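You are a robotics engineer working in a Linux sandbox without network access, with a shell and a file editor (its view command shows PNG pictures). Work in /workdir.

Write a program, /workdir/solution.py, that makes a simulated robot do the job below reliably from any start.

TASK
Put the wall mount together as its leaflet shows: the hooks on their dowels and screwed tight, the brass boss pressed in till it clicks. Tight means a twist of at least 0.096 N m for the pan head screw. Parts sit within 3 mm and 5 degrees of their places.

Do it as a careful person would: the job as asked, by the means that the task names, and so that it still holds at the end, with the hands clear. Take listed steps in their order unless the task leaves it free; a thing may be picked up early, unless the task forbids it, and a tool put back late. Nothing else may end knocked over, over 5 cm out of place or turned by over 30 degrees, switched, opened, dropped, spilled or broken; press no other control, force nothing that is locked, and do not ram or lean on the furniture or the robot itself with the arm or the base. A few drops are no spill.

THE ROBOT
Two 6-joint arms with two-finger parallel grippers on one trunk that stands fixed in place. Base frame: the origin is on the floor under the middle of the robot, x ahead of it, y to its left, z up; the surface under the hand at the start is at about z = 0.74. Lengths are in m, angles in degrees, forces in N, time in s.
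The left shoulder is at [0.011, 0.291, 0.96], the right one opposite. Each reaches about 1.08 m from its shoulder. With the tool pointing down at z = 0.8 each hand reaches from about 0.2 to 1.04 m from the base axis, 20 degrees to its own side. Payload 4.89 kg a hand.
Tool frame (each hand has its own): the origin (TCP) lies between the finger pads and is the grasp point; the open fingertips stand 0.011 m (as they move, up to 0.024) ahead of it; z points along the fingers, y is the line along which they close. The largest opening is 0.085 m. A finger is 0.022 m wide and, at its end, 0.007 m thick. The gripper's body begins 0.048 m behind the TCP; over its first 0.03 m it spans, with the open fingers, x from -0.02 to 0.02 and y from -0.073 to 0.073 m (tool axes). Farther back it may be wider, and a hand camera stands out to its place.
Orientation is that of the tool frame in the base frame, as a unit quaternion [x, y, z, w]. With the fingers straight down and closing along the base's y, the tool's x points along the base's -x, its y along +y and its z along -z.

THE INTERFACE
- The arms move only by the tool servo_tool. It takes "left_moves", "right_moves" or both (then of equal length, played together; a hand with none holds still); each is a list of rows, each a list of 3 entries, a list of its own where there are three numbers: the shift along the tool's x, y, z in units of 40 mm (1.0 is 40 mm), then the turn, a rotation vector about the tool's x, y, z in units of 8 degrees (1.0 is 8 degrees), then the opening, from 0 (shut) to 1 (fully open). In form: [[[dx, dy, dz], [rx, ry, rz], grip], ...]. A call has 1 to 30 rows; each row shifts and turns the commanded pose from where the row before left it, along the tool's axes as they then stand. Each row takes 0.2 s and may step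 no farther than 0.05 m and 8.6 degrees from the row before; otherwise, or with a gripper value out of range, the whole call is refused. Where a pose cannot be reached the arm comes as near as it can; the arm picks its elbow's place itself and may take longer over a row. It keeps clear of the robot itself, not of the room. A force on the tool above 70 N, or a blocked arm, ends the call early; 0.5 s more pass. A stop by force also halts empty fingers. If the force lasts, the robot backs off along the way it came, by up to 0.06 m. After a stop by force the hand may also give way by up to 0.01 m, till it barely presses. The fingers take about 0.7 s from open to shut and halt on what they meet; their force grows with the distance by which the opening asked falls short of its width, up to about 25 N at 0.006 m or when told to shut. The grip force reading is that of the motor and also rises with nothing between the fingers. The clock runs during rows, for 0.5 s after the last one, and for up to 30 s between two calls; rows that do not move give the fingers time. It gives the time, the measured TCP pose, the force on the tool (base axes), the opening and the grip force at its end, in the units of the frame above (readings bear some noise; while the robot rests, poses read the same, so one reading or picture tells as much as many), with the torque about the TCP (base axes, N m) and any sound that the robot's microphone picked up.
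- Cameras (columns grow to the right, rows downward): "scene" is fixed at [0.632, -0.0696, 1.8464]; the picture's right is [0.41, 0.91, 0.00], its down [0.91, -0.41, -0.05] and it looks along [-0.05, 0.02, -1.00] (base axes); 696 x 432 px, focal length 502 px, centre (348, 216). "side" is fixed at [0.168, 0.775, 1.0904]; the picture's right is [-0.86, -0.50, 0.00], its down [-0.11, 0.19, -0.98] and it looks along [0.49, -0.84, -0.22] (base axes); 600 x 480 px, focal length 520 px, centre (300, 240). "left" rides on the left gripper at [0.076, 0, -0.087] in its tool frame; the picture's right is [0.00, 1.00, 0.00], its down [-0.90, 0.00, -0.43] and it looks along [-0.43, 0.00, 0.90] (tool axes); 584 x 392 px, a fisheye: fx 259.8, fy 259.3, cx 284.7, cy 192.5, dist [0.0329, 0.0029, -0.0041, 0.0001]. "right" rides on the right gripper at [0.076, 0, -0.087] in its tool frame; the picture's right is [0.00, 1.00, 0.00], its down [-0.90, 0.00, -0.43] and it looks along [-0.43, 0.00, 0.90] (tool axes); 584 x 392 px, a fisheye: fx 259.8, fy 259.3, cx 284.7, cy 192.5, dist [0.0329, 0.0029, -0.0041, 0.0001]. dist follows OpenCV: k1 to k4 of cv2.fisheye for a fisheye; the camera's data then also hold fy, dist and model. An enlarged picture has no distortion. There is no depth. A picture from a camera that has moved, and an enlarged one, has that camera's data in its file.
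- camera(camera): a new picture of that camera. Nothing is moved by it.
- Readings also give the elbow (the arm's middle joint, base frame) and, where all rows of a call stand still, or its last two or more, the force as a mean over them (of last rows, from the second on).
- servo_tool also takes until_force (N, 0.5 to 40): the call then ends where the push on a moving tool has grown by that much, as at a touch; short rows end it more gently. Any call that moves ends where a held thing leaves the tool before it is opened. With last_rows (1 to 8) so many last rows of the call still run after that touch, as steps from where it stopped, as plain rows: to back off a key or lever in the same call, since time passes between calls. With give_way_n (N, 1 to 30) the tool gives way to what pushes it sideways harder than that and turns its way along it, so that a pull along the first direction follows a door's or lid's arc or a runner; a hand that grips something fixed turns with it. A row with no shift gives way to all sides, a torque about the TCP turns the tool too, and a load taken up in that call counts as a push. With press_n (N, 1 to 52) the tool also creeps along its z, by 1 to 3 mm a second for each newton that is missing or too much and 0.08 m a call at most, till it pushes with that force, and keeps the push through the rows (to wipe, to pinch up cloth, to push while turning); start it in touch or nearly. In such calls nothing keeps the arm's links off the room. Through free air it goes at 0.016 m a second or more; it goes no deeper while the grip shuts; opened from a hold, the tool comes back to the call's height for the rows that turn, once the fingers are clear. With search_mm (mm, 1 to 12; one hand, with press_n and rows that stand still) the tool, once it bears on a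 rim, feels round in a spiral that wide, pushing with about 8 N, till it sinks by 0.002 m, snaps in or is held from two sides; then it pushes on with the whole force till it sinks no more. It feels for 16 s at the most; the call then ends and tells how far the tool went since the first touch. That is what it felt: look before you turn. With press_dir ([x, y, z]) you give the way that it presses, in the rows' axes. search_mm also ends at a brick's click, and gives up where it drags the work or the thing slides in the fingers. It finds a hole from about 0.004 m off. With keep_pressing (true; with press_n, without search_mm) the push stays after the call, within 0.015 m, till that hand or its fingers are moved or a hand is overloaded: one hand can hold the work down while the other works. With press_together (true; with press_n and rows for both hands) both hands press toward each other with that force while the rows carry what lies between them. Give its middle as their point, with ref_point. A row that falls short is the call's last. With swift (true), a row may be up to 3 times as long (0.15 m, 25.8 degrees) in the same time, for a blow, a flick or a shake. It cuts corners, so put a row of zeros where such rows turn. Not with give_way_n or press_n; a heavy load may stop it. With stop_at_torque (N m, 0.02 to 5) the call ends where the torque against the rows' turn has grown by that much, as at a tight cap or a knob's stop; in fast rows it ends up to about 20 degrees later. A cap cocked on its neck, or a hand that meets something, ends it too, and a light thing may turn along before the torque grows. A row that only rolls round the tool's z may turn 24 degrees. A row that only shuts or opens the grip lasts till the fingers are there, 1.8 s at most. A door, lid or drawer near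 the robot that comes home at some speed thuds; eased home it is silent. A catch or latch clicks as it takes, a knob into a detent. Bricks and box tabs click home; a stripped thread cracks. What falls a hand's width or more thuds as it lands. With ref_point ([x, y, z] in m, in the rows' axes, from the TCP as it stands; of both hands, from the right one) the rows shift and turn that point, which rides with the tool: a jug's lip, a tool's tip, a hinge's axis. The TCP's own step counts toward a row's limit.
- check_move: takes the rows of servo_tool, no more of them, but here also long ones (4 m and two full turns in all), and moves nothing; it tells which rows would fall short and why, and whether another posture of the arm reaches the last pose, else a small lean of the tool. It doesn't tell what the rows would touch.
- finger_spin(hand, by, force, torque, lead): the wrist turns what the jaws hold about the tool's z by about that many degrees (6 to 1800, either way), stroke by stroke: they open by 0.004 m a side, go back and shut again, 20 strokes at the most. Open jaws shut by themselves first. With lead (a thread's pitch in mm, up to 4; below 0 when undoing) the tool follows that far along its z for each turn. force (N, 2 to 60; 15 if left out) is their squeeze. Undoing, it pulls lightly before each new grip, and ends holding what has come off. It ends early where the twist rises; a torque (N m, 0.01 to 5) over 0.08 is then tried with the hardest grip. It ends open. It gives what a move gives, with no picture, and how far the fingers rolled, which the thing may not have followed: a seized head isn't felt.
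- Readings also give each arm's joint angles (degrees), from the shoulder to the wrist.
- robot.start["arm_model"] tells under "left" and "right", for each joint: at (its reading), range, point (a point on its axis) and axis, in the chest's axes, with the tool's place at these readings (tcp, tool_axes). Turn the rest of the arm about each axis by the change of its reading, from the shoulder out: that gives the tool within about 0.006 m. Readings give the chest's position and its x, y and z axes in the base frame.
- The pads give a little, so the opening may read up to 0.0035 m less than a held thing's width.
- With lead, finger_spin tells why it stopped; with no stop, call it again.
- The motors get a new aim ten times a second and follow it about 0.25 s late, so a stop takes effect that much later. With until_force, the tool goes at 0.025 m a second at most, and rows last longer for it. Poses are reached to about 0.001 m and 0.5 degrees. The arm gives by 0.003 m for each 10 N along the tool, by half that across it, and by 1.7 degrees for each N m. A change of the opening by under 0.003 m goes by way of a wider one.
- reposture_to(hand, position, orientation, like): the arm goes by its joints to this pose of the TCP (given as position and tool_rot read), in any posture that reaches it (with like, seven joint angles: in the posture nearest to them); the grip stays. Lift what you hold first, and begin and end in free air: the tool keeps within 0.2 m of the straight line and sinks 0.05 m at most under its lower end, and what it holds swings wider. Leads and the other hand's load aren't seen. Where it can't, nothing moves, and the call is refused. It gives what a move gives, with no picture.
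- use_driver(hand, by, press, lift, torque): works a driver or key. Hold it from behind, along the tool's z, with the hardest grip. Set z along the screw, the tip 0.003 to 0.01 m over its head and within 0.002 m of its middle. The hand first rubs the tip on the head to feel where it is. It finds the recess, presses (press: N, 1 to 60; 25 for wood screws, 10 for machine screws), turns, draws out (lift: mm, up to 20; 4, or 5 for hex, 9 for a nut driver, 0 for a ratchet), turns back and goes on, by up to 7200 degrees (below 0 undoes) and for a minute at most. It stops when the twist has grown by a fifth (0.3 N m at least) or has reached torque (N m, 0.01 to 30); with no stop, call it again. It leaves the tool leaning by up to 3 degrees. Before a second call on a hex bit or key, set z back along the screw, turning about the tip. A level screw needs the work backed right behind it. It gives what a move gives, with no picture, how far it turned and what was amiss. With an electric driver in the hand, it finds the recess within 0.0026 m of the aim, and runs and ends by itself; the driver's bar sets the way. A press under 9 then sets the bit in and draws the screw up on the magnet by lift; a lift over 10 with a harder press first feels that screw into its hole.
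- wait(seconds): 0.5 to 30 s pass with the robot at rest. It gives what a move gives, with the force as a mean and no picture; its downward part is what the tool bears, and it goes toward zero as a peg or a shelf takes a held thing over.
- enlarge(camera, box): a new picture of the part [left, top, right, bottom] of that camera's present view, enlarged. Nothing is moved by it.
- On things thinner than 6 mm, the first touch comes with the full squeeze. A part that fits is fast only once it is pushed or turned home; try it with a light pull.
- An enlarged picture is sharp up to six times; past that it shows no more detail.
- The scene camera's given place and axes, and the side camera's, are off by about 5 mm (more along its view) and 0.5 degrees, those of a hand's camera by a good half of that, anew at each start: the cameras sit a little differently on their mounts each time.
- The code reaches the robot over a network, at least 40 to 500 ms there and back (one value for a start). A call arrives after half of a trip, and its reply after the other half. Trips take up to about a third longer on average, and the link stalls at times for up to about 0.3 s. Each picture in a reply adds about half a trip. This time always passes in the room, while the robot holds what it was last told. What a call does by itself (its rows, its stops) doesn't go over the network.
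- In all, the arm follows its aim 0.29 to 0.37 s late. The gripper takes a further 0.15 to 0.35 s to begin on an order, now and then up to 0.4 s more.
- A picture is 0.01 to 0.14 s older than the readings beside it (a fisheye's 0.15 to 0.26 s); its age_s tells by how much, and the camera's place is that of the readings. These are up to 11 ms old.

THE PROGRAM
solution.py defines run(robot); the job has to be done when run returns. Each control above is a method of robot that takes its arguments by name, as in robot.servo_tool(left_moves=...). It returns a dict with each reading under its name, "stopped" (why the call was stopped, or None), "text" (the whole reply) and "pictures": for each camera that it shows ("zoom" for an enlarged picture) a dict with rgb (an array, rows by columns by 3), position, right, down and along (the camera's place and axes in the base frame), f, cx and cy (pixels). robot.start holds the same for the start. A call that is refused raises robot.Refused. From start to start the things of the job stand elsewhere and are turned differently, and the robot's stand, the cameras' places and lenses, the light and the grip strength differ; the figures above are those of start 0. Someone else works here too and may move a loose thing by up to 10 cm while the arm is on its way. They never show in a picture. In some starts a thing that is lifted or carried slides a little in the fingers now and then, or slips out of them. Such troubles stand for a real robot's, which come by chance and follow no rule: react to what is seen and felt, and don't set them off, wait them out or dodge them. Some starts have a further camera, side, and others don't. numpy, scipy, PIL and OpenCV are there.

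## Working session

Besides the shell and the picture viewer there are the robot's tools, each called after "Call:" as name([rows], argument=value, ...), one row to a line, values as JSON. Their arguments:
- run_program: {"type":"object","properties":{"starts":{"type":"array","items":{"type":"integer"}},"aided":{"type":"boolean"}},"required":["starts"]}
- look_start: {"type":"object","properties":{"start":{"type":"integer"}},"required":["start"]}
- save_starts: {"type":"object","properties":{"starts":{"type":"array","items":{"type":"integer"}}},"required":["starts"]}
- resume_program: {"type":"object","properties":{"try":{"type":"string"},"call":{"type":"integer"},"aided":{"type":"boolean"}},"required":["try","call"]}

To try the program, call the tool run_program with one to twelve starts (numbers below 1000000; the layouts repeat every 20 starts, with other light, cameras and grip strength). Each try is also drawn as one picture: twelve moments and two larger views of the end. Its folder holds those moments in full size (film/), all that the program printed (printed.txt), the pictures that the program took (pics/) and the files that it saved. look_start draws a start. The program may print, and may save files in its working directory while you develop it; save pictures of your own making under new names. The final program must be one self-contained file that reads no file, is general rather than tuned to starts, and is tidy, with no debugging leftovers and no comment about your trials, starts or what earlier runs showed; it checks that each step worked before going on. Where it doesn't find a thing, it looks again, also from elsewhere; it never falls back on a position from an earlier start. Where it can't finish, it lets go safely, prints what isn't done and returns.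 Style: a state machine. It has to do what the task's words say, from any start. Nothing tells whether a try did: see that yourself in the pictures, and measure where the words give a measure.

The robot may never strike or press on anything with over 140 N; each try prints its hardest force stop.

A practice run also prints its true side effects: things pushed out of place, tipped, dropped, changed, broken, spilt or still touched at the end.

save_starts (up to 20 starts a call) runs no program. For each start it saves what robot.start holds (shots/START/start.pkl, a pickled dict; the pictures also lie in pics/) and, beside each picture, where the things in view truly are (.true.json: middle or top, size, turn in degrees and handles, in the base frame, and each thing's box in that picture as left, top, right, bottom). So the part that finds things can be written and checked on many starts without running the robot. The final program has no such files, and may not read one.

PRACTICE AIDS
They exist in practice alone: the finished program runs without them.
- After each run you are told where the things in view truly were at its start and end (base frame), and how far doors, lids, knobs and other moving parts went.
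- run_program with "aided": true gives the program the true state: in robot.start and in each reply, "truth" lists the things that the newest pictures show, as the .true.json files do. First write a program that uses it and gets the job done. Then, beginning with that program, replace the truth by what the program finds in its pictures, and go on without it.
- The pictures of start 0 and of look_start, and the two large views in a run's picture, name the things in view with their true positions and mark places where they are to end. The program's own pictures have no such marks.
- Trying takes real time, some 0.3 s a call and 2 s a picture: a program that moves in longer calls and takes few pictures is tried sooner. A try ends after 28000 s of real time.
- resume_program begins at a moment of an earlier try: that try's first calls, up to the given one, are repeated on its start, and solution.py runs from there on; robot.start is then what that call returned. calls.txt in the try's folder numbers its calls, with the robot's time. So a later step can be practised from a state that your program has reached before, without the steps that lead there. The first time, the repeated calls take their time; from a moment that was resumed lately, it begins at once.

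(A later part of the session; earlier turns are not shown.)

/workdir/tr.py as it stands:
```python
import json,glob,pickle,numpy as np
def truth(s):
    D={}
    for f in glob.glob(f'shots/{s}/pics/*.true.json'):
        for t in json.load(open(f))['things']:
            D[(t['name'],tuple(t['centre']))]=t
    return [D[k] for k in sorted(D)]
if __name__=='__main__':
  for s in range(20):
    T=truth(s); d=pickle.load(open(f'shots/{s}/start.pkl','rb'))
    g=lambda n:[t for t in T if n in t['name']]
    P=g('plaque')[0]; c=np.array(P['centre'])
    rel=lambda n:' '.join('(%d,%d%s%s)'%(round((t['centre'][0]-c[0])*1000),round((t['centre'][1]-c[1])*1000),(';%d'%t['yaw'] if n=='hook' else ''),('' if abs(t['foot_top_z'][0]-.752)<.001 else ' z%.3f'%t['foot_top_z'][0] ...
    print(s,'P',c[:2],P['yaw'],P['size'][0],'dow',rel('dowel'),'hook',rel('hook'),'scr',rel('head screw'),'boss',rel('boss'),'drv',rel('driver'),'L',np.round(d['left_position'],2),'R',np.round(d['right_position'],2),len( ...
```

View /workdir/v/a.png

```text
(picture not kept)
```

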